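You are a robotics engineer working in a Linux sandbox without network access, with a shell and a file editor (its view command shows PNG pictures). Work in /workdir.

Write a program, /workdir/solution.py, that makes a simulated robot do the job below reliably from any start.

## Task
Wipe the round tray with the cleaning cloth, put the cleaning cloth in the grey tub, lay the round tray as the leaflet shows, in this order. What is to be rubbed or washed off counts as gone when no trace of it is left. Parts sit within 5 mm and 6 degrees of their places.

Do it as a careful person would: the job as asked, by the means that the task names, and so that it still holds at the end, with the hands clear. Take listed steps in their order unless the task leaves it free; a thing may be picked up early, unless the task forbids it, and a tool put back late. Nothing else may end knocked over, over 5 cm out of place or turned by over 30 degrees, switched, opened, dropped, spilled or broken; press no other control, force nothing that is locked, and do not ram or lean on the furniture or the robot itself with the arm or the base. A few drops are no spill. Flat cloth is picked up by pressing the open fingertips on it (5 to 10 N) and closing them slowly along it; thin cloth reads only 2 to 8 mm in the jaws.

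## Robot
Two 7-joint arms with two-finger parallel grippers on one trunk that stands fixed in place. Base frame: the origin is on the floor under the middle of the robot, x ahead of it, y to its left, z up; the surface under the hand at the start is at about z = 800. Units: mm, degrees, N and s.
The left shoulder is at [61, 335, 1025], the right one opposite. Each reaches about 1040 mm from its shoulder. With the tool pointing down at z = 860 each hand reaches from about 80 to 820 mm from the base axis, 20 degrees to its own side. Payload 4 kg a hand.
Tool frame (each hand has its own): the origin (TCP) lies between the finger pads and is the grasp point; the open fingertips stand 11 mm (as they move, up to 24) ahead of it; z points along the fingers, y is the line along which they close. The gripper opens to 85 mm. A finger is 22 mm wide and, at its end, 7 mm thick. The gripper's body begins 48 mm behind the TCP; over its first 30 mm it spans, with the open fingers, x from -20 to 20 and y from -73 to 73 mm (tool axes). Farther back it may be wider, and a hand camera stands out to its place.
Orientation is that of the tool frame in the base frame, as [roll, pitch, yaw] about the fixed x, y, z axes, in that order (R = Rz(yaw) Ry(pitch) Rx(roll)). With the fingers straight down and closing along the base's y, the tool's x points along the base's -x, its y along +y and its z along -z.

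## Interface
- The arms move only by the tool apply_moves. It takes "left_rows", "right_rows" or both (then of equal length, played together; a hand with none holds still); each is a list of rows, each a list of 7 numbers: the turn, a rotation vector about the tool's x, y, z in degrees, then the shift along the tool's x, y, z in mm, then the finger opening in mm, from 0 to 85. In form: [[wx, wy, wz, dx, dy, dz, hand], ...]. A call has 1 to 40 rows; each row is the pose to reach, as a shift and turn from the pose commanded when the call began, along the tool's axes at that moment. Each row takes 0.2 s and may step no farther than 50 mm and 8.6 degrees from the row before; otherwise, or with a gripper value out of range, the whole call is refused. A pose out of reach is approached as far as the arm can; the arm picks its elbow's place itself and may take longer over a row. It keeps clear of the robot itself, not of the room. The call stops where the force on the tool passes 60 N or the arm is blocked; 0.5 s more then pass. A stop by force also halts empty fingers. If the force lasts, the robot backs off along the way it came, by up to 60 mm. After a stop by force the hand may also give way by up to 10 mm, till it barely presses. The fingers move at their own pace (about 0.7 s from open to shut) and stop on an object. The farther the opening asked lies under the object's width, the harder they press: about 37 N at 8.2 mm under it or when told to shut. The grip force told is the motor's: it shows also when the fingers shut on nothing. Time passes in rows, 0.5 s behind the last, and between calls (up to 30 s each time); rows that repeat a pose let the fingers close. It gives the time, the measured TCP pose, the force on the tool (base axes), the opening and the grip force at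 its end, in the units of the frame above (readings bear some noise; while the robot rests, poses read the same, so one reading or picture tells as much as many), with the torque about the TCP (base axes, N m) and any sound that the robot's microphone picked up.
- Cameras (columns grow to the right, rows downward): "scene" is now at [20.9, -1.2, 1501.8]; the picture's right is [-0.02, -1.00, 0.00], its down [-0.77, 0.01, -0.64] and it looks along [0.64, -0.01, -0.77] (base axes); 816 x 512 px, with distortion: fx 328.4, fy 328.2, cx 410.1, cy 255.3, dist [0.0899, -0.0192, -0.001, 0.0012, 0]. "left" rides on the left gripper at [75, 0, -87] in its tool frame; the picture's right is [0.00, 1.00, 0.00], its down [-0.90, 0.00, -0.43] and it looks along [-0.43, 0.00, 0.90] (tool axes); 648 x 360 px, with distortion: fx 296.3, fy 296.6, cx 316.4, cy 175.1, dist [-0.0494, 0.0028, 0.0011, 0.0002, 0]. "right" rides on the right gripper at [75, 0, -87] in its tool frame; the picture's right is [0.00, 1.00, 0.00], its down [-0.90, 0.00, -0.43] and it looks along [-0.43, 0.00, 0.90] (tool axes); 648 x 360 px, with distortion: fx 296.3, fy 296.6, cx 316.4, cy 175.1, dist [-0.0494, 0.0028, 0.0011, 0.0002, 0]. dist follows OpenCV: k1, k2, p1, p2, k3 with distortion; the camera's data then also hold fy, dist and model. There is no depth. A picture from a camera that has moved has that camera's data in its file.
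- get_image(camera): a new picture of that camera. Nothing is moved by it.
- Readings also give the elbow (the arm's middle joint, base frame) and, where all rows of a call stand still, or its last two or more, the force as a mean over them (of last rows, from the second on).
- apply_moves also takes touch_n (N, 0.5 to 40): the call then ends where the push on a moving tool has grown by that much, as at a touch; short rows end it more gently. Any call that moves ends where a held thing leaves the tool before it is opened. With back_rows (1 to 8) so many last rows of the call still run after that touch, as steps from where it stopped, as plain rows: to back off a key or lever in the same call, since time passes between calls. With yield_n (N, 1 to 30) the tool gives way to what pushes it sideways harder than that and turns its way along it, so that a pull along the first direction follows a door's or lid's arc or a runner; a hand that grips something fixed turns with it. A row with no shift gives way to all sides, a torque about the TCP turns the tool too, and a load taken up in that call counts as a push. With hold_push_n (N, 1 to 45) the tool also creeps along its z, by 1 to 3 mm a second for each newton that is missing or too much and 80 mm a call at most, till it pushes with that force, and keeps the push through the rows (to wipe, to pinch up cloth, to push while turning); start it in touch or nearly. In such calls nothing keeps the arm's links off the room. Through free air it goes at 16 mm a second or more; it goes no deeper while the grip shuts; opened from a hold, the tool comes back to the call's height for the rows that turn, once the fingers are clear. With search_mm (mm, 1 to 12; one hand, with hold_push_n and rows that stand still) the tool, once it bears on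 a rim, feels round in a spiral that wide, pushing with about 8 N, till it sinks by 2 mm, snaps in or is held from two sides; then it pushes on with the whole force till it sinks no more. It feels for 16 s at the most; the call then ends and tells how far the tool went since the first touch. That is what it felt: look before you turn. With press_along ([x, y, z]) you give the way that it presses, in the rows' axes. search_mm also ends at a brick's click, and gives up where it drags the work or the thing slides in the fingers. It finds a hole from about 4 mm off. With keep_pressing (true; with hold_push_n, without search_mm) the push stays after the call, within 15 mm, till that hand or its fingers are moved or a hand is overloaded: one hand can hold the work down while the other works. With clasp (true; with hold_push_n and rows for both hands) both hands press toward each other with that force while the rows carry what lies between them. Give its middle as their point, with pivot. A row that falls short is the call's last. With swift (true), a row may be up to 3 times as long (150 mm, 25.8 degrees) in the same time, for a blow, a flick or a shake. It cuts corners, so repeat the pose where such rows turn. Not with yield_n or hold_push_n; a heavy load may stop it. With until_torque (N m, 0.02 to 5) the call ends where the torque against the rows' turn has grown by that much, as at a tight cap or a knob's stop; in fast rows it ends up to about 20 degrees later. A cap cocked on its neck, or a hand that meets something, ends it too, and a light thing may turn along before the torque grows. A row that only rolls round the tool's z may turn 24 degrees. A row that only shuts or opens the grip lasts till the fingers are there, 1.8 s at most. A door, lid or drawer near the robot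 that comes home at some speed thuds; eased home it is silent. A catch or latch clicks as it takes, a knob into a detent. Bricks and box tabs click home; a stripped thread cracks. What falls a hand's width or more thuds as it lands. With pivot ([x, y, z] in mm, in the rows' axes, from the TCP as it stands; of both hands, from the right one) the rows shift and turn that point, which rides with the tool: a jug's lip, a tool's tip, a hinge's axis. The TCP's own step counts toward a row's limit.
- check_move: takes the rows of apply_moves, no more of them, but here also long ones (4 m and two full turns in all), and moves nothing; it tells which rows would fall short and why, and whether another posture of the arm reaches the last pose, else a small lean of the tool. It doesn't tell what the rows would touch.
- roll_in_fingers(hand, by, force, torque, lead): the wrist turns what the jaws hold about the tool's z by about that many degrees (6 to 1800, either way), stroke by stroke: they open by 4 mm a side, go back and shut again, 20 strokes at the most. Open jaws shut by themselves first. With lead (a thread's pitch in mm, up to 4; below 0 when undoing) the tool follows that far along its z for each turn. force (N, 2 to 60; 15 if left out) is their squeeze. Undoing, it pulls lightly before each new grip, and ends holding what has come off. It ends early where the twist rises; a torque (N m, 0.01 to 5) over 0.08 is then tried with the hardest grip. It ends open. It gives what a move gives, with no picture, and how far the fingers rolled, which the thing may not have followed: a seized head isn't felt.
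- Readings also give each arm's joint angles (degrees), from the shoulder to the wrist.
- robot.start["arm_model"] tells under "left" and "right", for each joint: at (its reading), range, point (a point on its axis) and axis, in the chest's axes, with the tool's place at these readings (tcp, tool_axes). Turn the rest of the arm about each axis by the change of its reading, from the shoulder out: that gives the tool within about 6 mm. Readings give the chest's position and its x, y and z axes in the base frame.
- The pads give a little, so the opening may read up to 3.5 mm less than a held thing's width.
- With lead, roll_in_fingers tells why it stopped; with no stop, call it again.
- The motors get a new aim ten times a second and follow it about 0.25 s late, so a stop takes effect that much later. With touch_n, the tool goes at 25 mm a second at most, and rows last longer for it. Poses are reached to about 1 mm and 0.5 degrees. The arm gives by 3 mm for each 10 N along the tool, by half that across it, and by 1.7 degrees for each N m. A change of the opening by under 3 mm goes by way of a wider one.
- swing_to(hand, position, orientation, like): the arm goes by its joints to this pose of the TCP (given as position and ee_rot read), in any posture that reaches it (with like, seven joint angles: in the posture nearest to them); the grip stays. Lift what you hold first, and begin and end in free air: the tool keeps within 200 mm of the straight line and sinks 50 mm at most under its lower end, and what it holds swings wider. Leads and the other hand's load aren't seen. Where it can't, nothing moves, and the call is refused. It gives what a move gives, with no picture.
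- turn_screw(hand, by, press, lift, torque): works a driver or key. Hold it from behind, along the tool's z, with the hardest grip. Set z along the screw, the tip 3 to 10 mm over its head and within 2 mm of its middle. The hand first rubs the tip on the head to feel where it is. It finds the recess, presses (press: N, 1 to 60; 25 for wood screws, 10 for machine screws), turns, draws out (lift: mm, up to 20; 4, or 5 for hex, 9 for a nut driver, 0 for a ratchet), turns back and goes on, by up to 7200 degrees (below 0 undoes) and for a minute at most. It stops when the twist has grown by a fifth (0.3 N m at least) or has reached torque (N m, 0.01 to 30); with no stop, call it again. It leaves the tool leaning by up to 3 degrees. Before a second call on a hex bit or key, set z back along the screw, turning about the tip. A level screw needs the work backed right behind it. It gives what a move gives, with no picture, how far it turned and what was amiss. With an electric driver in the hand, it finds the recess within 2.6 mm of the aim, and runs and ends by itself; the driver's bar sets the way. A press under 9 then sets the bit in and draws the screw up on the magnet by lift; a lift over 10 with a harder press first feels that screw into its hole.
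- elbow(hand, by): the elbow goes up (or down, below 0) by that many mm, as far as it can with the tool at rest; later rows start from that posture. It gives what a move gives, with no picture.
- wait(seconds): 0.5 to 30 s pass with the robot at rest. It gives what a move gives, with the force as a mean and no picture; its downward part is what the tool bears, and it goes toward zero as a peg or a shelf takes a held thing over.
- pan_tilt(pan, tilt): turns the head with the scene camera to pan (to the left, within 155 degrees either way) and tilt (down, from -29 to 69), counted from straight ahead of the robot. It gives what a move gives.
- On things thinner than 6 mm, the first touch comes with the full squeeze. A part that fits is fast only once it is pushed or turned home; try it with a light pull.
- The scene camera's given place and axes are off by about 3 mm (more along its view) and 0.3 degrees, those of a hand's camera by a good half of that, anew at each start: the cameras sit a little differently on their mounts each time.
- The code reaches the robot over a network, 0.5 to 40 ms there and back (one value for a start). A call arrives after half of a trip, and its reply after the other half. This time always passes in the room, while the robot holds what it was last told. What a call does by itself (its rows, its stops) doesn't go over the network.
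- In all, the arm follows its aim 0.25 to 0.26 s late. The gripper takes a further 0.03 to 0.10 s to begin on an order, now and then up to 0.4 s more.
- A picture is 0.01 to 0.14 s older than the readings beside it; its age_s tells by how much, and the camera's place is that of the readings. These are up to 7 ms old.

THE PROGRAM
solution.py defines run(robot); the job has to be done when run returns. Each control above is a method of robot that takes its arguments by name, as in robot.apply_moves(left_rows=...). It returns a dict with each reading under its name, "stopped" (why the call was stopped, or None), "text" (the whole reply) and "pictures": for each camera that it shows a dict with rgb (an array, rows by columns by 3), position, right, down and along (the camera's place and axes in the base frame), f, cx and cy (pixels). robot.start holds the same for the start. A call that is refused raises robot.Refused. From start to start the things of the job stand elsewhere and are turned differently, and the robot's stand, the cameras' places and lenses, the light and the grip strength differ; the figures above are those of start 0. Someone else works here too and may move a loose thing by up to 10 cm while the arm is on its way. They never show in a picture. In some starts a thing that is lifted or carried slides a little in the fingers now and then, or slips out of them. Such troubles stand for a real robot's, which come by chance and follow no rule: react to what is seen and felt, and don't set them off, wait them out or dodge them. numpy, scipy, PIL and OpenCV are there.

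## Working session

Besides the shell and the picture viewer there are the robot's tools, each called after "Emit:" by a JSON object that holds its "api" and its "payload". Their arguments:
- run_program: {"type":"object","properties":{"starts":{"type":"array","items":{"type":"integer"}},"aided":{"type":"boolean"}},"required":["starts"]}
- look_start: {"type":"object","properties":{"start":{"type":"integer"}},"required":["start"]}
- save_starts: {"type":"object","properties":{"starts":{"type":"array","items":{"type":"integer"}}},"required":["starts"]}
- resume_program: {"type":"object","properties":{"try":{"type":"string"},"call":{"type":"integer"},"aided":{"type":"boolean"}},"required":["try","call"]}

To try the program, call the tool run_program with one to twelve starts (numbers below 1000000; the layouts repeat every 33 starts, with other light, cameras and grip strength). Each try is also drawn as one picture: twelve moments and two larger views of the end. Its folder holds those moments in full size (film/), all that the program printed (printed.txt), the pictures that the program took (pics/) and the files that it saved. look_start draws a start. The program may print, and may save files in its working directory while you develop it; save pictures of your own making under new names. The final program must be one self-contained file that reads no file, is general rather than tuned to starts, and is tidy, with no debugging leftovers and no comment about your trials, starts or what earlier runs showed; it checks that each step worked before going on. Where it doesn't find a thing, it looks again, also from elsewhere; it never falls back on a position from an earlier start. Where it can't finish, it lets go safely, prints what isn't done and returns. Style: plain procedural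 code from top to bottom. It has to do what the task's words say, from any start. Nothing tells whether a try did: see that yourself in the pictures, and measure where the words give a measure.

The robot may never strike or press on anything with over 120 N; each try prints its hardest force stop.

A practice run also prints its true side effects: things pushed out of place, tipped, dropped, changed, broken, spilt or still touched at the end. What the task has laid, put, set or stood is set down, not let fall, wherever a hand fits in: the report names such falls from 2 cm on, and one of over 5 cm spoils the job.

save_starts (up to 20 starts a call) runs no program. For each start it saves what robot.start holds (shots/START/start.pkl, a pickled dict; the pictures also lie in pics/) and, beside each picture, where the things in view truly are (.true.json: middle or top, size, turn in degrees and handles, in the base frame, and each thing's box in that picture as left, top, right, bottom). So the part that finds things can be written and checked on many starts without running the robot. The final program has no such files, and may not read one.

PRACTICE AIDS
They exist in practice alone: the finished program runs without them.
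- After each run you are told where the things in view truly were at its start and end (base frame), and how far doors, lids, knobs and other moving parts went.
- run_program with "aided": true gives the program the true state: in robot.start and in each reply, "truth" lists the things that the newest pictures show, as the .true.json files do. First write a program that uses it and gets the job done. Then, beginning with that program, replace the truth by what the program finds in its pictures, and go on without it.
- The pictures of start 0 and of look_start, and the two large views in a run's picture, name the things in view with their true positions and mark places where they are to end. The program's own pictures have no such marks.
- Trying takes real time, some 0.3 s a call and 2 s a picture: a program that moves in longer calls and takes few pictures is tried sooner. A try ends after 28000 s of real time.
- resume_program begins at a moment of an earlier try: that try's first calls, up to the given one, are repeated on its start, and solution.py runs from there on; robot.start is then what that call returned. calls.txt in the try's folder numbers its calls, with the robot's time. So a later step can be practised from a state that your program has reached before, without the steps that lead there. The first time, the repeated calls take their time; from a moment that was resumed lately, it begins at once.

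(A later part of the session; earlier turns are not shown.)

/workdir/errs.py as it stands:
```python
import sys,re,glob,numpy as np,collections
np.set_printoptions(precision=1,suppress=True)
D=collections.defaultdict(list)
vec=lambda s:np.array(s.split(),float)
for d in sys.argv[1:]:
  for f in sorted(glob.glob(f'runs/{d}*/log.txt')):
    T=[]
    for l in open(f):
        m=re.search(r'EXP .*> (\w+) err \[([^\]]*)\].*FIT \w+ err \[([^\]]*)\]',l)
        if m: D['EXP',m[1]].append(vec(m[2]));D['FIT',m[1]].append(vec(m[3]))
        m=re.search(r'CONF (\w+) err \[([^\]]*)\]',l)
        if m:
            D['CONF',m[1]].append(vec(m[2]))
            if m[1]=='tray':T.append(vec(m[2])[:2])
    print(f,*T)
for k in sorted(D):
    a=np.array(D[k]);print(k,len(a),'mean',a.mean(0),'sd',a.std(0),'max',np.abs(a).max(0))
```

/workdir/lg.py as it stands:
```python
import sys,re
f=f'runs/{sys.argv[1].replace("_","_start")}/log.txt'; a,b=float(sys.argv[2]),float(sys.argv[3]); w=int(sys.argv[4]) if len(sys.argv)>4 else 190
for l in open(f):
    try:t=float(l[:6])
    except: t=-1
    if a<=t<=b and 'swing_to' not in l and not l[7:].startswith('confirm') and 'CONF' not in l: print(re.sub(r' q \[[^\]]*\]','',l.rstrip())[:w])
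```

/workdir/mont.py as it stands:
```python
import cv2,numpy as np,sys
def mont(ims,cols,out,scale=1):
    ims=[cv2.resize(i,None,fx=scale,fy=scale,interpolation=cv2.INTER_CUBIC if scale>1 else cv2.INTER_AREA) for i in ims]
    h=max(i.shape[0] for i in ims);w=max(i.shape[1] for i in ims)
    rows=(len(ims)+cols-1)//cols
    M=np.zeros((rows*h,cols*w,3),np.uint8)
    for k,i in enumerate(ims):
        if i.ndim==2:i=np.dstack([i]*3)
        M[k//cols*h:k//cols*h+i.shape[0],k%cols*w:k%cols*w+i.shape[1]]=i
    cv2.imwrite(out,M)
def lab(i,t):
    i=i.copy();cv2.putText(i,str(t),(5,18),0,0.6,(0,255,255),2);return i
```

```bash
cd /workdir && cat src/e_find.py src/f_wipe.py
```

```text
# ---------------------------------------------------------------- finding things

def support(job, item):
    """The part that a thing rests on at its place, or None."""
    kind = RESTS_ON.get(item["kind"])
    return next((part for part in job["parts"] if part["kind"] == kind and apart(part, item) < 12), None)


def on_top(job, part):
    """The part that rests on this one, or None."""
    return next((other for other in job["parts"] if support(job, other) is part), None)


def on_tray(job, item):
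    return beside(job["tray"], item["foot"]) < 0


def level(job, item):
    """The height at which a part's foot rests at its place."""
    if support(job, item) is not None:
        return support(job, item)["foot"][2] + SEAT[item["kind"]]
    return COUNTER + max([FLOOR[kind] for kind in FLOOR if beside(job[kind], item["foot"]) < 0], default=0)


def in_view(view, item):
    """The share of a thing's top edge that the picture can show."""
    u, v = project(view, item["foot"] + outline(item["kind"])[0] @ about_z(item["yaw"]).T + SHAPE[item["kind"]][3] * UP)
    return map_coordinates(view["free"], [v, u], order=1).mean()


def confirm(job, part, view):
    """Fit a known part anew in a close view; gives how well it shows there, or 0 if it is gone."""
    if part["upset"]:
        score = refine(part, [view], (1, 1, 1, 1, 1, 1))["score"]
        return score if score > FAINT else 0
    rough = search(part["kind"], [view], part["foot"], (12, 12), part["foot"][2])[0]
    if rough["score"] < CLEAR:
        return rough["score"] if rough["score"] > FAINT and apart(rough, part) < 6 else 0
    fine = refine(rough, [view], (1.5, 1.5, 2, 0, 0, 2))
    part.update(foot=along_ray(fine, view, level(job, fine)), yaw=part["yaw"] + askew(fine, part))
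    return rough["score"]


def all_there(job, view):
    """Whether the parts off the round tray still stand where they were, as far as the view looks down on them."""
    rays = [(part, part["foot"] - view["position"]) for part in job["parts"] if not on_tray(job, part)]
    seen = [part for part, ray in rays if np.hypot(*ray[:2]) < -ray[2] and in_view(view, part) > 0.6]
    return job["just surveyed"] or all(confirm(job, dict(part), view) for part in seen)


def follow(item, view):
    """A tray or the tub as the view shows it, at its old place or near it; None if it does not show."""
    guesses = [item] + search(item["kind"], [view], item["foot"], (110, 110), COUNTER, 3)
    fine = best_of(refine(guess, [view], (5, 5, 0, 0, 0, 1.5)) for guess in guesses)
    return fine if fine["score"] > 0.45 else None


def may_lean(job, part):
    """Whether a part overlaps a rim or another part, or may sit cocked on what carries it."""
    base = support(job, part)
    if base is not None:
        return part["kind"] == "lid" or apart(part, base) > 4
    return clearance(others(job, part, part), skin(part)) < -0.5


def measure_freely(job, hand, part, view):
    """Fit a part's height and lean too, in views from three sides; false if it does not show."""
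    spots = [part["foot"] + about_z(bearing(hand, part["foot"])) @ [-45, side, 0] for side in (-65, 65)]
    views = [view] + [look_at(job, hand, spot) for spot in spots if viewpoint(hand, spot, 235) is not None]
    if has_fallen(part):
        best = search_fallen(views, middle_of(part)[None])
    else:
        heights = level(job, part) + np.arange(0, 20 if support(job, part) else 60, 8)
        guesses = [search(part["kind"], views, along_ray(part, view, z), (15, 15), z)[0] for z in heights]
        best = fit_freely(sorted(guesses, key=lambda guess: -guess["score"])[:3], views)
    if best["score"] < 0.44 or best["foot"][2] < COUNTER - 6:
        return False
    if np.linalg.norm(best["lean"]) > 6 or abs(best["foot"][2] - level(job, best)) > 6:
        best["upset"] = True
    else:
        best = thing(best["kind"], np.r_[best["foot"][:2], level(job, best)], best["yaw"])
    part.update(best, yaw=part["yaw"] + askew(best, part))
    return True


def look_closely(job, hand, part):
    """Look down on a part and fit it anew; gives the view, or None if the part is gone."""
    view = look_at(job, hand, part["foot"])
    shown = not part["upset"] and confirm(job, part, view) >= CLEAR
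    if shown and not may_lean(job, part) or measure_freely(job, hand, part, view) or shown:
        return view
    job["parts"] = [other for other in job["parts"] if other is not part]
    job["ruled out"].append(part)
    return None


def in_line(view, item, other):
    """Whether a view shows a thing's top just where it shows the top or the foot of another."""
    ray = top_of(item) - view["position"]
    misses = np.cross(ray / np.linalg.norm(ray), np.array([top_of(other), other["foot"]]) - view["position"])
    return np.linalg.norm(misses, axis=1).min() < 14


def find_again(job, hand, part, spot):
    """Look for a part round the spot where the hand let go of it or lost it; false if it is not there."""
    view = look_at(job, hand, spot, 290)
    known = [other for other in job["parts"] if other is not part and other["kind"] != RESTS_ON.get(part["kind"])]
    heights = COUNTER + np.array([4, 22, 57 if part["kind"] == "lid" else 38])
    found = [item for z in heights for item in search(part["kind"], [view], spot, (100, 100), z, 4)]
    found = [item for item in found if not any(in_line(view, item, other) for other in known)]
    fits = [fit_freely([item], [view]) for item in sorted(found, key=lambda item: -item["score"])[:4]]
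    fits = [fit for fit in fits if np.linalg.norm(fit["lean"]) < 50]
    if fits:
        part.update(best_of(fits), upset=True)
    return look_closely(job, hand, part) is not None


def read_print(soap, view):
    """Set the soap's yaw so that its print reads upright: the upper line of it is the bolder one."""
    grid = soap["foot"] + plan_grid((0, 0), (23, 14), 0.5) @ about_z(soap["yaw"]).T
    flat = from_above(view, mix(view, DARK), grid, SHAPE["soap"][3])
    ink = (flat - cv2.morphologyEx(flat, cv2.MORPH_OPEN, np.ones((15, 15), np.uint8))).mean(axis=0)
    if ink[8:28].sum() > ink[29:49].sum():
        soap["yaw"] += 180


def look_at_tray(job):
    return look_at(job, "right", job["tray"]["foot"], 335)


def find_tray(job):
    """Find the round tray from the head, then closely from the right hand."""
    for pan in (None, -15, 15, 0):
        park(job, "right")
        if pan is not None:
            note(job, job["robot"].pan_tilt(pan=pan, tilt=48))
        for rough in search("tray", [snap(job, "scene")], (650, 0), (300, 550), COUNTER, 2):
            if rough["score"] > 0.5 and viewpoint("right", rough["foot"], 335) is not None:
                job["tray"] = follow(rough, look_at(job, "right", rough["foot"], 335))
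                if job["tray"]:
                    if apart(job["tray"], rough) < 15:
                        job["scene shift"] = job["scene shift"] + job["tray"]["foot"] - rough["foot"]
                    return
    raise RuntimeError("the round tray was not found")


def measure_tray(job):
    """Fit the round tray in three close views; what is on it has moved with it."""
    laid, before = [part for part in job["parts"] if on_tray(job, part)], job["tray"]
    job["tray"] = follow(before, look_at_tray(job))
    if job["tray"] is None:
        find_tray(job)
    views = [look_at(job, "right", job["tray"]["foot"] + [x, y, 0], 245) for x, y in ((-50, -50), (40, 0), (-50, 45))]
    job["tray"] = refine(job["tray"], views, (2, 2, 0, 0, 0, 0))
    if apart(job["tray"], before) > 3:
        for part in laid:
            part["foot"] = part["foot"] + job["tray"]["foot"] - before["foot"]


def inspect_tray(job, view):
    """See that the round tray and the parts on it are where they were; false if a part is gone."""
    seen = follow(job["tray"], view)
    if seen is None or apart(seen, job["tray"]) > 4.5:
        measure_tray(job)
        view = look_at_tray(job)
    count = len(job["parts"])
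    for part in [part for part in job["parts"] if on_tray(job, part) and on_top(job, part) is None]:
        seen = dict(part)
        if in_view(view, part) > 0.7 and (not confirm(job, seen, view) or mismatch(seen, part) > 3):
            look_closely(job, "right", part)
    return len(job["parts"]) == count


def find_parts(job, views, least):
    """Add the parts that the views show to those known on the round tray; gives the kinds still missing."""
    middle, wanted = job["tray"]["foot"], list(PARTS)
    job["parts"] = [part for part in job["parts"] if (on_tray(job, part) or part["upset"]) and not has_fallen(part)]
    for part in job["parts"]:
        wanted.remove(part["kind"])
    for kind in dict.fromkeys(wanted):
        found = search(kind, views, middle + [-150, 270, 0], (310, 500), COUNTER + 2, 12)
        for base in job["parts"]:
            if base["kind"] == RESTS_ON.get(kind) and on_top(job, base) is None:
                found += search(kind, views, base["foot"], (8, 8), base["foot"][2] + SEAT[kind])
        for rough in sorted(found, key=lambda item: -item["score"]):
            taken = any(apart(part, rough) < 42 and part is not support(job, rough) for part in job["parts"])
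            mistaken = any(apart(item, rough) < 10 and item["kind"] == kind for item in job["ruled out"])
            astray = rough["foot"][0] > middle[0] - 50 and beside(job["tray"], rough["foot"]) > 60
            shown = rough["score"] > least * (0.66 if kind == "beaker" else 1)
            if kind in wanted and shown and not (taken or mistaken or astray):
                rough["foot"][2] = level(job, rough)
                job["parts"].append(dict(rough, tries=0))
                wanted.remove(kind)
    return wanted


def find_fallen(job, views, least):
    """Add a beaker that lies on its side to the parts; false if the views show none."""
    spots = plan_grid(job["tray"]["foot"] + [-150, 170, 0], (310, 400), 5).reshape(-1, 3) + (COUNTER + 35) * UP
    free = beside(job["tub"], spots) > 0
    for part in job["parts"]:
        free &= (part["kind"] != "beaker") | (np.linalg.norm(spots - middle_of(part), axis=1) > 50)
    fallen = search_fallen(views, spots[free])
    if fallen["score"] < least or middle_of(fallen)[2] < COUNTER + 12:
        return False
    job["parts"].append(dict(fallen, tries=0))
    return True


def overview(job, hand, shift=(0, 0)):
    """A view from high over the counter's front."""
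    x, y, _ = job["tray"]["foot"]
    swing(job, hand, np.array([x - 370 + shift[0], 540 if hand == "left" else y + 200 + shift[1], 1094, 0, 18]))
    return snap(job, hand)


def survey(job, laying=True):
    """Find the steel tray, the tub and all parts not yet laid, with all three cameras."""
    middle = job["tray"]["foot"]
    for shift, least in (((0, 0), 0.48), ((45, 50), 0.46), ((-40, -90), 0.42), ((60, -30), 0.38)):
        park(job, "left")
        park(job, "right")
        views = [snap(job, "scene"), overview(job, "left", shift), overview(job, "right", shift)]
        if job["parts"]:
            views.append(look_at_tray(job))
        for kind in ("steel", "tub"):
            rough = search(kind, views, middle + [-280, 170, 0], (150, 400), COUNTER)[0]
            if rough["score"] > FAINT:
                job[kind] = refine(rough, views[2:3], (3, 3, 0, 0, 0, 1.5))
        missing = [kind for kind in ("steel", "tub") if job[kind] is None] or find_parts(job, views, least)
        if laying and "beaker" in missing and find_fallen(job, views, least + 0.1):
            missing.remove("beaker")
        job["just surveyed"] = True
        if not missing:
            return
    job["ruled out"] = []
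    if job["steel"] is None or job["tub"] is None:
        raise RuntimeError("the grey tub or the steel tray was not found")


def calibrate(job, hand):
    """See one round part from three sides to learn how the hand's camera sits on its mount."""
    turns = (-80, 0, 80)
    for part in sorted(job["parts"], key=lambda item: abs(np.linalg.norm(item["foot"] - SHOULDER[hand]) - 520)):
        if is_round(part["kind"]) and all(viewpoint(hand, part["foot"], 235, turn) is not None for turn in turns):
            rows, seen = [], []
            for turn in turns:
                view = look_at(job, hand, part["foot"], turn=turn)
                rough = search(part["kind"], [view], part["foot"], (15, 15), part["foot"][2])[0]
                if rough["score"] < CLEAR:
                    break
                seen += list(refine(rough, [view], (1.5, 1.5, 4, 0, 0, 0))["foot"] - part["foot"])
                rows += list(np.c_[np.eye(3)[:, :2], -job[hand]["axes"]])
            else:
                answer = np.linalg.lstsq(np.array(rows), np.array(seen), rcond=None)[0]
                if np.abs(np.array(rows) @ answer - seen).max() < 2.5 and np.abs(answer[2:]).max() < 9:
                    job[hand]["camera shift"] = answer[2:]
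                    return


# ---------------------------------------------------------------- wiping

def cloth_points(job, view, z):
    """Where the cloth shows on the level plane at height z: brighter than the round tray, or pinker than the rest."""
    grid, eye = plan_grid(job["tray"]["foot"] + [-130, 50, 0], (290, 240), 2), view["position"]
    colour = cv2.GaussianBlur(from_above(view, view["log"], grid, z), (0, 0), 0.8)
    free = from_above(view, view["free"], grid, z) > 0.9
    for part in job["parts"]:
        if part["kind"] == "lid":
            free &= beside(part, eye + (grid - eye) * (eye[2] - part["foot"][2] - 10) / (eye[2] - z)) > 8
    rim = beside(job["tray"], eye + (grid - eye) * (eye[2] - COUNTER - SHAPE["tray"][3]) / (eye[2] - z))
    bright, pink = colour.max(axis=2), colour @ np.float32(PINK)
    pink = pink > np.median(pink[free & (rim > 5)]) + 0.085
    bright = bright > (np.percentile(bright[free & (rim < 0)], 35) + 0.45 if (free & (rim < 0)).any() else 0)
    cloth = free & np.where(rim < -8, bright, pink & (bright | (rim > 5)))
    cloth = cv2.morphologyEx(cloth.astype(np.uint8), cv2.MORPH_OPEN, np.ones((7, 7), np.uint8))
    count, labels = cv2.connectedComponents(cv2.dilate(cloth, np.ones((7, 7), np.uint8)))
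    largest = np.bincount(labels[cloth > 0], minlength=count).argmax()
    return grid[(labels == largest) & (cloth > 0)]


def find_cloth(job):
    """The cloth's points, looked for on the round tray, at the tub and beside them."""
    for kind, shift in (("tray", (0, 0, 0)), ("tub", (30, 0, 0)), ("tray", (-170, 150, 0))):
        view = look_at(job, "right", job[kind]["foot"] + shift, 335)
        if not any(shift[1:]):
            job[kind] = follow(job[kind], view) or job[kind]
        points = cloth_points(job, view, COUNTER + 15)
        if len(points) > 900:
            return points
    raise RuntimeError("the cloth was not found")


def plan_pinch(job, points):
    """A pose and opening near the cloth's middle at which the fingers meet nothing else."""
    middle, things = points.mean(axis=0), [job[kind] for kind in FLOOR] + job["parts"]
    spots = sorted(points[::23], key=lambda point: np.linalg.norm(point - middle))
    for spot, opening, heading in product([middle] + spots, (85, 55, 35), (0, 45, -45, 90, -90)):
        pose = np.r_[spot[:2], COUNTER + 8 + fingertip(opening), heading, 10]
        if in_reach("right", pose) and clearance(things, pose[:3] + hand_points(opening) @ tool_axes(pose).T) > 3:
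            return pose, opening
    raise RuntimeError("the fingers cannot get at the cloth")


def holds_cloth(job):
    return job["right"]["opening"] == 0 and 1.5 < job["right"]["width"] < 45


def fetch_cloth(job):
    """Press the open fingertips on the cloth and close them slowly along it, unless it is in the hand already."""
    arm = job["right"]
    for _ in range(5):
        if holds_cloth(job):
            return
        if arm["opening"] == 0:
            let_go(job, "right", 60)
        pose, opening = plan_pinch(job, find_cloth(job))
        if not travel(job, "right", raised(pose, 50), opening):
            continue
        move(job, "right", [raised(pose, -8)], touch_n=4)
        for _ in range(6):
            if not set_opening(job, "right", *np.arange(arm["width"] - 4.7, 0, -4.7), 0, 0, 0, 0, hold_push_n=8):
                break
        move(job, "right", [raised(arm["pose"], 30)], step=15, rest=1)
    if not holds_cloth(job):
        raise RuntimeError("the cloth could not be picked up")


def carry_cloth(job, pose):
    """Take the cloth to a pose, high enough for it to hang free on the way; false if it is lost."""
    arm = job["right"]
    over_tray = max(beside(job["tray"], arm["at"]), beside(job["tray"], pose[:3])) < 0
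    height = max(pose[2], arm["at"][2], COUNTER + (60 if over_tray else 175 if arm["width"] > 9 else 260))
    for _ in range(3):
        stopped = move(job, "right", [at_height(arm["pose"], height), at_height(pose, height), pose], step=35, rest=2)
        if not stopped or not holds_cloth(job):
            return holds_cloth(job)
    raise RuntimeError(f"the cloth could not be carried ({stopped})")


def rub(job, rings):
    """Rub the cloth round the tray's floor in rings; false if it leaves the fingers."""
    arm, middle = job["right"], job["tray"]["foot"][:2] - [3, 0]
    if carry_cloth(job, np.r_[middle + [rings[0], 0], COUNTER + 62, 0, 20]):
        move(job, "right", [at_height(arm["pose"], COUNTER + 26)], touch_n=3)
    for index, radius in enumerate(rings):
        if holds_cloth(job):
            angles = np.linspace(0, 2 * np.pi, max(9, int(radius * 0.23)) + 1) * (-1) ** index
            stops = [np.r_[middle + radius * np.array([np.cos(a), np.sin(a)]), arm["at"][2], 0, 20] for a in angles]
            move(job, "right", stops, step=30, hold_push_n=6, press_along=(-UP @ arm["axes"]).tolist())
    return holds_cloth(job)


def count_specks(job, view):
    """Count the small bright points on the tray's floor."""
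    grid, z = plan_grid(job["tray"]["foot"], (128, 128), 0.7), COUNTER + FLOOR["tray"]
    flat, free = (from_above(view, image, grid, z) for image in (mix(view, CONTRAST), view["free"]))
    floor = (free > 0.9) & (beside(job["tray"], grid) < -25)
    around = cv2.dilate(flat, cv2.circle(np.zeros((11, 11), np.uint8), (5, 5), 5, 1))
    specks = (flat - around > 0.06) & (around < np.median(flat[floor]) + 0.35) & floor
    return cv2.connectedComponents(specks.astype(np.uint8))[0] - 1


def tray_is_clean(job):
    """Look at the tray past both sides of the cloth in the hand."""
    specks = 0
    for x, y in ((-10, 105), (-10, -105), (-90, -105), (-90, 105)):
        pose = np.r_[job["tray"]["foot"] + [x, y, 235], 0, 25]
        pose[:3] -= tool_axes(pose) @ CAMERA
        if not carry_cloth(job, pose):
            return False
        view = snap(job, "right")
        job["tray"] = follow(job["tray"], view) or job["tray"]
        specks += count_specks(job, view)
    return specks < 3


def wipe_tray(job):
    """Wipe until no speck shows; false if some still do."""
    for rings in ((25, 55, 80, 99, 92, 67, 40, 12), (10, 35, 62, 88, 102, 96, 75, 48)) * 3:
        fetch_cloth(job)
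        if rub(job, rings) and tray_is_clean(job):
            return True
    return False


def lower_cloth(job):
    """Lay the cloth in the hand on the floor of the tub."""
    above = np.r_[job["tub"]["foot"][:2], COUNTER + 175, wrap(job["tub"]["yaw"] + 90, 180), 0]
    for _ in range(3):
        if not carry_cloth(job, at_height(above, max(above[2], job["right"]["at"][2]))):
            return
        job["tub"] = follow(job["tub"], snap(job, "right")) or job["tub"]
        above[:2], above[3] = job["tub"]["foot"][:2], wrap(job["tub"]["yaw"] + 90, 180)
        if np.linalg.norm((job["right"]["at"] - above[:3])[:2]) < 10:
            break
    move(job, "right", [at_height(above, job["right"]["at"][2]), at_height(above, COUNTER + 85)], step=25)
    move(job, "right", [at_height(above, COUNTER + 26)], touch_n=3)
    let_go(job, "right", 60)


def cloth_to_tub(job):
    """Put the cloth in the tub, and again if any of it shows on or beyond the rim."""
    for _ in range(4):
        fetch_cloth(job)
        lower_cloth(job)
        if job["right"]["opening"] == 0:
            let_go(job, "right", 60)
        view = look_at(job, "right", job["tub"]["foot"], 280)
        job["tub"] = follow(job["tub"], view) or job["tub"]
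        points = cloth_points(job, view, COUNTER + SHAPE["tub"][3])
        if len(points) > 600 and (beside(job["tub"], points) > -2).sum() < 10:
            return
    raise RuntimeError("the cloth does not lie inside the tub")
```

```bash
cd /workdir && cat src/g_lay.py src/z_dev.py; ls runs | tail -15; ls runs/021_start427
```

```text
# ---------------------------------------------------------------- laying

def holds(job, hand):
    return job[hand]["load"] is not None and job[hand]["width"] > job[hand]["opening"] + 1.5


def check_around(job, hand, part):
    """Fit a part and its neighbours anew; false if it or another part is no longer where it was."""
    if hand == "right" and not on_tray(job, part) and not all_there(job, overview(job, hand)):
        return False
    view = look_closely(job, hand, part)
    if view is None:
        return False
    if part["kind"] == "soap" and not part["upset"]:
        read_print(part, view)
    job["steel"] = refine(job["steel"], [view], (1.5, 1.5, 0, 0, 0, 0.4))
    for item in [item for item in job["parts"] if item is not part and not on_tray(job, item)]:
        if in_view(view, item) > 0.7 and beside(item, part["foot"]) < 100:
            confirm(job, item, view)
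    return all_there(job, view)


def pick_up(job, plan):
    """Grip the part of a plan; false if something has moved or the part is not in the fingers afterwards."""
    hand, part, grip = plan["hand"], plan["part"], plan["grip"]
    arm, free = job[hand], overlap(plan) + 8 + 8 * part["upset"]
    if not travel(job, hand, raised(plan["take"], free + 17), plan["wide"]):
        return False
    before, view = dict(part), snap(job, hand)
    if not ((has_fallen(part) or confirm(job, part, view)) and all_there(job, view)) or mismatch(part, before) > 5:
        return False
    take = grip_pose(part, grip, plan["take"][3] + askew(part, before), plan["tilt"])
    if move(job, hand, [raised(take, free)], touch_n=4):
        return False
    settle(job, hand, raised(take, free))
    move(job, hand, [take], touch_n=4)
    if arm["at"][2] < take[2] + 3:
        settle(job, hand, take)
    elif arm["at"][2] > take[2] + 3 + 4 * part["upset"]:
        return False
    set_opening(job, hand, *[grip[2] - 12] * 3)
    if not max(grip[2] - 4.5, 1.5) < arm["width"] < grip[2] + 4:
        return False
    plan["take"], arm["load"] = arm["pose"].copy(), plan
    return True


def carry(job, plan, pose):
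    """Take the held part to a pose or over it; false if it is lost or stopped on the way."""
    hand = plan["hand"]
    for extra in (0, 25, 80):
        if not holds(job, hand):
            break
        if not move(job, hand, plan_route(job, plan, job[hand]["pose"], pose, extra), step=32, rest=1):
            return holds(job, hand)
    return False


def held_part(job, plan, sag):
    """Where the part in the fingers is now, if it has sunk by sag; the camera shows whether it has slid sideways."""
    arm, part, take = job[plan["hand"]], plan["part"], plan["take"]
    foot = arm["at"] + arm["axes"] @ tool_axes(take).T @ (part["foot"] - take[:3]) - sag * UP
    gripped, view = thing(part["kind"], foot, part["yaw"] + arm["pose"][3] - take[3]), snap(job, plan["hand"])
    rough = search(part["kind"], [view], foot, (18, 18), foot[2])[0]
    if rough["score"] < 0.45:
        return gripped
    seen = refine(rough, [view], (1.5, 1.5, 3, 0, 0, 2))
    shift = along_ray(seen, view, foot[2]) - foot
    trust = 0.5 if np.linalg.norm(shift) < 2.5 else 1
    return thing(part["kind"], foot + trust * shift, gripped["yaw"] + askew(seen, gripped))


def set_down(job, plan):
    """Carry the held part to its goal and lower it till it bears; false if it is lost or finds no seat."""
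    hand, part, goal = plan["hand"], plan["part"], plan["goal"]
    arm, sag, leeway = job[hand], 0.0, min(2.6 + 0.7 * len(job["failed grips"]), 5)
    move(job, hand, [raised(plan["take"], 12)], step=7)
    if not carry(job, plan, raised(plan["put"], 20)):
        return False
    for attempt in range(4):
        held = held_part(job, plan, sag)
        turn = askew(goal, held)
        put = np.r_[goal["foot"] + about_z(turn) @ (arm["at"] - held["foot"]), arm["pose"][3] + turn, arm["pose"][4]]
        settle(job, hand, at_height(put, max(put[2] + 12, arm["at"][2])))
        touched = move(job, hand, [raised(put, -9)], step=3, touch_n=3)
        error = arm["at"] - put[:3]
        if not holds(job, hand):
            return False
        if touched and np.linalg.norm(error[:2]) < 1.8 + 0.4 * attempt and abs(error[2]) < leeway:
            part.update(goal, foot=goal["foot"] + error * [1, 1, 0], tries=part["tries"] + on_tray(job, goal))
            return True
        if support(job, goal) is None:
            sag = np.clip(sag + error[2], -10, overlap(plan) + 6)
        move(job, hand, [at_height(arm["pose"], max(put[2], arm["at"][2]) + 14)], rest=1)
    return False


def put_back(job, hand):
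    """Set a part that is still in the fingers down where it was taken, or failing that under the hand."""
    plan = job[hand]["load"]
    if holds(job, hand):
        carry(job, plan, raised(plan["take"], 25))
    if holds(job, hand):
        move(job, hand, [at_height(job[hand]["pose"], plan["take"][2] - 12)], step=3, touch_n=3)


def transfer(job, plan):
    """Carry out one plan; false if things have to be looked for again."""
    hand, part = plan["hand"], plan["part"]
    if not job[hand]["camera shift"].any():
        calibrate(job, hand)
    if not check_around(job, hand, part):
        return False
    plan = plan_transfer(job, hand, part, plan["goal"])
    if plan is None or part["upset"] and on_tray(job, plan["goal"]):
        return True
    gripped = pick_up(job, plan)
    laid = gripped and set_down(job, plan)
    if not laid:
        job["failed grips"].append(plan["take"])
        put_back(job, hand)
    spot = np.r_[job[hand]["at"][:2], COUNTER]
    let_go(job, hand, plan["loose" if laid else "wide"])
    job["just surveyed"] = False
    if not laid:
        found = find_again(job, hand, part, spot)
        return inspect_tray(job, look_at_tray(job)) and found and gripped
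    job["ruled out"] = []
    view = look_closely(job, hand, part)
    return view is not None and (not on_tray(job, part) or inspect_tray(job, view))


def what_is_left(job):
    """The empty places of the leaflet's first unfinished stage, and the parts that are not in a place."""
    spare, first = list(job["parts"]), []
    for stage in LEAFLET:
        empty = []
        for kind, x, y in stage:
            goal = thing(kind, job["tray"]["foot"] + [x, y, 0], LEAFLET_YAW)
            if support(job, goal) is not None:
                goal["foot"] = 0.3 * goal["foot"] + 0.7 * support(job, goal)["foot"]
            goal["foot"][2] = level(job, goal)
            rest = [part for part in spare if part["kind"] != kind or part["upset"]
                    or max(apart(part, goal), abs(askew(part, goal)) - 1) > min(2.6 + 0.5 * part["tries"], 4.6)]
            if len(rest) == len(spare):
                empty.append(goal)
            spare = rest
        first = first or empty
    return first, spare


def lay_tray(job):
    """Lay the parts stage by stage, until a last look shows them all in their places."""
    measure_tray(job)
    setbacks, job["just surveyed"] = 0, False
    for _ in range(45):
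        goals, spare = what_is_left(job)
        if goals:
            plan = plan_next(job, goals, spare)
            try:
                fine = plan is not None and transfer(job, plan)
            except RuntimeError:
                fine = False
            setbacks += 3 * (plan is None)
        else:
            fine = inspect_tray(job, look_at_tray(job))
            if fine and not what_is_left(job)[0]:
                return
        if not fine:
            setbacks += 1
            if setbacks > 14:
                break
            survey(job)
    raise RuntimeError("not in place: " + ", ".join(goal["kind"] for goal in what_is_left(job)[0]))


# ---------------------------------------------------------------- the job

def give_up(job):
    """Set down what the hands hold and take them clear."""
    for hand in SHOULDER:
        if holds(job, hand):
            put_back(job, hand)
        elif hand == "right" and holds_cloth(job):
            move(job, hand, [at_height(job[hand]["pose"], COUNTER + 26)], touch_n=3)
        let_go(job, hand, job[hand]["width"] + 15)
    for hand in SHOULDER:
        park(job, hand)


def run(robot):
    job = {"robot": robot, "scene shift": np.zeros(3), "tray": None, "steel": None, "tub": None,
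           "parts": [], "ruled out": [], "failed grips": [], "just surveyed": False}
    for hand, heading in (("left", -180), ("right", 180)):
        job[hand] = {"pose": np.r_[0.0, 0, 0, heading, 0], "opening": 85.0, "camera shift": np.zeros(3), "load": None}
    note(job, robot.start)
    left = ["wipe the round tray", "put the cloth in the grey tub", "lay the round tray"]
    try:
        park(job, "left")
        find_tray(job)
        survey(job, laying=False)
        calibrate(job, "right")
        if not wipe_tray(job):
            print("Not done: specks still show on the round tray.")
        left.pop(0)
        cloth_to_tub(job)
        left.pop(0)
        lay_tray(job)
        left.pop(0)
        park(job, "right")
    except (RuntimeError, robot.Refused) as trouble:
        print(f"Not done: {'; '.join(left) or 'take the hands clear'} ({trouble}).")
        try:
            give_up(job)
        except (RuntimeError, robot.Refused) as trouble:
            print(f"The hands are not clear ({trouble}).")


# ================= development tail
import builtins, traceback, time as _t
_LOG = open("log.txt", "w")
np.set_printoptions(precision=1, suppress=True, linewidth=200)
_J = {}
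def _s(x):
    if isinstance(x, dict) and "kind" in x:
        return f"<{x['kind']} {x['foot']} y{x['yaw']:.1f}" + (f" s{x['score']:.2f}" if 'score' in x else "") + (f" lean{x['lean'][:2]}" if x['lean'].any() else "") + " UPSET" * x["upset"] + ">"
    if isinstance(x, dict) and "take" in x:
        return f"<plan {x['hand']} {_s(x['part'])}->{x['goal']['foot']} w{x['grip'][2]} take{x['take']} put{x['put']} c{x['clear']:.1f} wide{x['wide']}>"
    if isinstance(x, dict): return "."
    if isinstance(x, float): return f"{x:.2f}"
    if isinstance(x, (list, tuple)): return "[" + " ".join(_s(i) for i in x[:3]) + "]"
    return str(x)
def _log(*a): builtins.print("%6.1f" % _J.get("t", 0), *a, file=_LOG, flush=True)
def print(*a): _log("PRINT", *a); builtins.print(*a)
class _Proxy:
    def __init__(s, r): s.r = r; s.start = r.start; s.Refused = r.Refused; s.n = 0
    def __getattr__(s, name):
        def f(**k):
            if name == "apply_moves" and _J.get("drop"):
                for row in k.get("left_rows", k.get("right_rows"))[-2:]: row[6] = _J["drop"]
                _J["drop"] = None
            r = getattr(s.r, name)(**k); s.n += 1; _J["t"] = r.get("time_s", _J.get("t", 0))
            if name == "get_image": _log(f"  #{s.n} pic", k["camera"]); _J["truth"] = r.get("truth")
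            elif name == "apply_moves":
                h = "left" if "left_rows" in k else "right"
                _log(f"  #{s.n} {h[0]} n{len(k[h + '_rows'])}", *[f"{a}={v}" for a, v in k.items() if "rows" not in a and a != "press_along"], np.array(r[h + "_position"]), "w", r[h + "_width"], "f", np.array(r[h + "_ft_force"]), "q", np.array(r[h + "_joint angles"]).round().astype(int), (r["stopped"] or "").replace("the force on the tool changed by as much as was asked", "TOUCH").split("; the comm")[0], *[f"{a}:{v}" for a, v in r.items() if "sound" in a or "heard" in a])
            else: _log(f"  #{s.n}", name, k.get("hand"), r.get(k.get("hand", "") + "_position"), r.get(k.get("hand", "") + "_joint angles"), r.get("stopped"))
            return r
        return f
_K = {'coaster':'coaster','tooth beaker':'beaker','oblong soap dish':'dish','wrapped soap':'soap','cotton pad jar':'jar','jar lid':'lid','grey tub':'tub','steel service tray':'steel','round tray':'tray'}
def _tr(x):
    T = [t for t in _J.get("truth") or [] if x and _K.get(t["name"]) == x["kind"]]
    if not T: return ""
    t = min(T, key=lambda t: np.linalg.norm(np.array(t["centre"][:2]) - x["foot"][:2]))
    return f"{x['kind']} err {x['foot'] + axes_of(x) @ UP * SHAPE[x['kind']][3] / 2 - t['centre']} tilt {t.get('tilt')}" + ("" if is_round(x["kind"]) else f" dyaw {wrap(x['yaw'] - t['yaw']):.1f}")
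def _wrap(name):
    g = globals()[name]
    def f(*a, **k):
        r = g(*a, **k)
        if name == "held_part":
            arm, pl = a[0][a[1]["hand"]], a[1]; tn = arm["pose"][3] - pl["take"][3]
            ex = thing(r["kind"], arm["at"] + about_z(tn) @ (pl["part"]["foot"] - pl["take"][:3]), pl["part"]["yaw"] + tn)
            _J["held"] = r["foot"] - arm["at"]; _J["goal"] = pl["goal"]["foot"]
            _log("  EXP", _s(ex), _tr(ex), "FIT", _tr(r), "SLID", r["foot"] - ex["foot"], round(askew(r, ex), 1))
        if name in ("find_again", "survey"): _log("  TRUTH", *[f"{_K[t['name']]}{t['centre']}t{t['tilt']}" for t in _J.get("truth") or [] if t["name"] in _K and (t.get("tilt") or name == "find_again" and _K[t["name"]] == a[2]["kind"])])
        if name == "measure_freely": _log("  LEAN", _s(a[2]), _tr(a[2]), r)
        if name == "set_down" and "held" in _J: _log("  SEAT", a[1]["part"]["kind"], a[0][a[1]["hand"]]["at"] + _J.pop("held") - _J["goal"], r)
        if name == "follow" and r: _log("  CONF", _tr(r))
        if name == "measure_tray": _log("  MEAS", _s(a[0]["tray"]), _tr(a[0]["tray"]))
        if name in ("cloth_points", "find_cloth"): _log(name, len(r), r.mean(0) if len(r) else "", "tub", beside(a[0]["tub"], r).max() if len(r) else ""); return r
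        if name == "look_closely": _log(name, _s(a[2]), "=>", r is not None); return r
        if name == "confirm" and r: _log("  CONF", _tr(a[1]))
        _log(name, *[_s(x) for x in a if not (isinstance(x, dict) and "robot" in x)], "=>", _s(r))
        if name == "calibrate": _log("  shift", a[0][a[1]]["camera shift"])
        if name == "survey": _log("  SURVEY", *[_s(p) for p in a[0]["parts"] + [a[0]["steel"], a[0]["tub"]]])
        return r
    globals()[name] = f
for _n in _WRAP.split():
    if _n in globals(): _wrap(_n)
_run = run
def run(robot):
    try: _run(_Proxy(robot))
    except Exception: _log(traceback.format_exc()); builtins.print("CRASH")
020_start215
020_start218
020_start226
021_start400
021_start405
021_start415
021_start417
021_start418
021_start419
021_start420
021_start421
021_start423
021_start425
021_start426
021_start427
calls.txt
film
film.png
log.txt
pics
printed.txt
solution.py
```

```bash
cd /workdir && cp -r src src_v7 && python errs.py 021 2>&1 | tail -40; grep -n "pick_up.*False" runs/021_start*/log.txt | cut -c1-250; grep -h "count_specks" runs/021_start*/log.txt | awk '{printf "%s ", $NF}'; echo; ls runs/021_start427/film; cat sh.py
```

```text
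runs/021_start400/log.txt
runs/021_start405/log.txt
runs/021_start415/log.txt
runs/021_start417/log.txt
runs/021_start418/log.txt
runs/021_start419/log.txt
runs/021_start420/log.txt
runs/021_start421/log.txt
runs/021_start423/log.txt
runs/021_start425/log.txt
runs/021_start426/log.txt
runs/021_start427/log.txt
runs/021_start400/log.txt:149: 153.3 pick_up <plan right <jar [421.1 264.7 804. ] y0.0 s0.66>->[ 642.1 -200.1  805. ] w54 take[420.9 264.5 851.6  36.    8. ] put[ 641.7 -200.2  852.6   12.     8. ] c16.0 wide72> => False
runs/021_start427/log.txt:403: 375.0 pick_up <plan right <jar [335.1 123.3 804. ] y0.0 s0.85>->[642.4 -98.  805. ] w54 take[335.2 123.9 850.3  12.    0. ] put[642.4 -98.  851.3  60.    0. ] c25.1 wide72> => False
0 0 0 0 0 1 0 0 0 1 0 0 0 0 0 0 0 0 0 0 0 0 0 0 0 0 0 0 0 0 1 0 0 0 0 0 0 0 0 0 0 0 0 0 0 0 0 0 
00_0s.png
01_23s.png
02_57s.png
03_105s.png
04_139s.png
05_177s.png
06_225s.png
07_280s.png
08_348s.png
09_455s.png
10_566s.png
11_675s.png
import sys,cv2,glob,os,re
from mont import *
def picmap(r):
    ns=[int(m) for m in re.findall(r'#(\d+) pic',open(f'runs/{r}/log.txt').read())]
    F=sorted(glob.glob(f'runs/{r}/pics/*.png'),key=lambda f:int(os.path.basename(f).split('_')[0]));return dict(zip(ns,F[len(F)-len(ns):]))
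if __name__=='__main__':
  ims=[]
  for a in sys.argv[2:]:
    r,ns=a.split(':');r=r.replace('_','_start');M=picmap(r)
    for n in ns.split(','):
        f=M[int(n)] if n[0]!='-' else list(M.values())[int(n)];im=cv2.imread(f)
        if 'scene' in f: im=im[100:460,130:778] if not os.environ.get('C') else im[100:460,260:660]
        elif os.environ.get('C'):im=im[:,120:520]
        ims.append(lab(im,f'{r[9:]} #{n}'))
  mont(ims,int(sys.argv[1]),'v/m.png',float(os.environ.get('S',1)))
```

View /workdir/runs/021_start427/film.png

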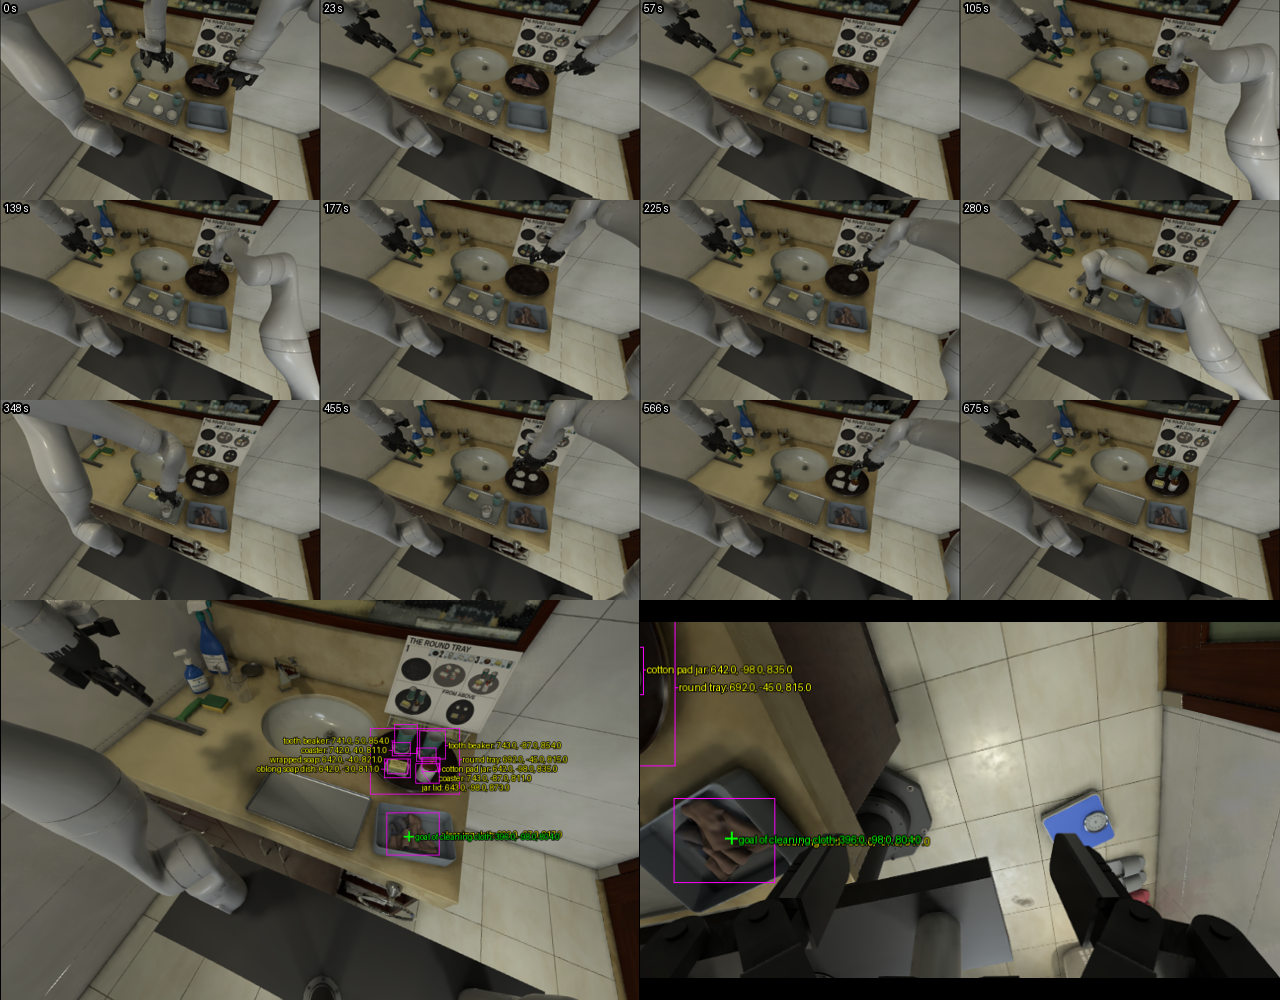

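```bash
cd /workdir && python lg.py 021_400 145 175 200 | head -40; echo; python lg.py 021_427 365 380 200; A=""; for s in 400 405 415 417 418 419 420 421 423 425 426 427; do n=$(awk '/ pic right/{a=b;b=c;c=d;d=$2} /MEAS/{print a; exit}' runs/021_start$s/log.txt | tr -d '#'); A="$A 021_$s:$n"; done; echo $A; C=1 python sh.py 4 $A
```

```text
 146.9   #68 r n9 [394.4 213.5 937.4] w 85.1 f [ 0.   0.  -0.9]
 146.9   #69 pic right
 146.9 look_closely <jar [421.1 264.7 804. ] y0.0 s0.66> => True
 146.9 all_there . => True
 151.5   #70 r n5 [418.5 261.4 942.2] w 72.5 f [ 0.2  0.7 -0.5]
 153.3   #71 r n1 touch_n=4 [422.7 264.5 909.4] w 72.5 f [-0.2 -0.1  0.5]
 153.3   #72 pic right
 153.3 pick_up <plan right <jar [421.1 264.7 804. ] y0.0 s0.66>->[ 642.1 -200.1  805. ] w54 take[420.9 264.5 851.6  36.    8. ] put[ 641.7 -200.2  852.6   12.     8. ] c16.0 wide72> => False
 153.3 put_back right => None
 154.4   #73 r n3 [422.5 264.5 909.8] w 72.5 f [-0.2 -0.2 -0.2]
 155.6   #74 r n3 [422.8 265.  950. ] w 72.5 f [0.3 0.6 0. ]
 157.1   #75 r n5 [389.8 213.1 981.4] w 85.1 f [0.8 0.6 0.5]
 157.1   #76 pic right
 160.8   #77 r n3 [421.7 182.3 942.3] w 85.1 f [0.  0.1 1. ]
 160.8   #78 pic right
 161.9   #79 r n3 [444.1 109.9 941. ] w 85.1 f [-0.2 -0.8 -1.1]
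 161.9   #80 pic right
 163.3   #81 r n4 [346.7 179.3 938.3] w 85.1 f [-0.4  0.2  0.1]
 163.3   #82 pic right
 163.3   LEAN <jar [435.3 235.9 804. ] y-0.0 s0.67>  True
 163.3 measure_freely right <jar [435.3 235.9 804. ] y-0.0 s0.67> . => True
 163.3 look_closely <jar [435.3 235.9 804. ] y-0.0 s0.67> => True
 163.3   TRUTH
 163.3 find_again right <jar [435.3 235.9 804. ] y-0.0 s0.67> [422.7 264.5 800. ] => True
 170.5   #83 r n12 [ 635.  -162.6 1026.7] w 85.1 f [-0.3 -0.6  0. ]
 170.5   #84 pic right
 170.5 follow <tray [ 692.1 -145.1  800. ] y-0.0 s0.89 lean[0. 0.]> . => <tray [ 691.5 -145.2  800. ] y0.0 s0.96 lean[ 0. -0.]>
 170.5 inspect_tray . => True
 170.5 transfer <plan right <jar [435.3 235.9 804. ] y-0.0 s0.67>->[ 642.1 -200.1  805. ] w54 take[422.5 263.1 851.6  36.    8. ] put[ 641.7 -200.2  852.6   12.     8. ] c16.2 wide72> => False
 171.7   #85 l n1 [ 327.4  570.9 1095. ] w 85.3 f [0.3 0.3 0.3]
 174.8   #87 r n3 [ 585.1 -253.  1042.9] w 85.1 f [-0.6  0.2  0. ]

 368.6   #186 r n8 [332.9 123.4 941.2] w 72.5 f [0.9 0.3 0.3]
 370.4   #187 r n1 touch_n=4 [335.5 123.1 908.8] w 72.5 f [-0.6  0.8  0.3]
 370.4   #188 pic right
 370.4 all_there . => True
 372.8   #189 r n1 touch_n=4 [334.  123.6 892.3] w 72.5 f [ 0.2 -0.1 -0.1]
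 375.0   #190 r n1 touch_n=4 [335.6 122.3 854.4] w 72.5 f [0.4 0.  0.5]
 375.0 pick_up <plan right <jar [335.1 123.3 804. ] y0.0 s0.85>->[642.4 -98.  805. ] w54 take[335.2 123.9 850.3  12.    0. ] put[642.4 -98.  851.3  60.    0. ] c25.1 wide72> => False
 375.0 put_back right => None
 376.2   #191 r n3 [335.6 122.4 854.6] w 72.5 f [-0.3 -0.5  0.1]
 377.3   #192 r n3 [335.1 123.6 891.5] w 72.5 f [ 0.6 -0.6 -0.2]
 378.3   #193 r n2 [335.  126.8 940.6] w 72.5 f [ 0.  -0.1  0.2]
021_400:58 021_405:58 021_415:71 021_417:58 021_418:58 021_419:58 021_420:71 021_421:58 021_423:71 021_425:58 021_426:58 021_427:71
```

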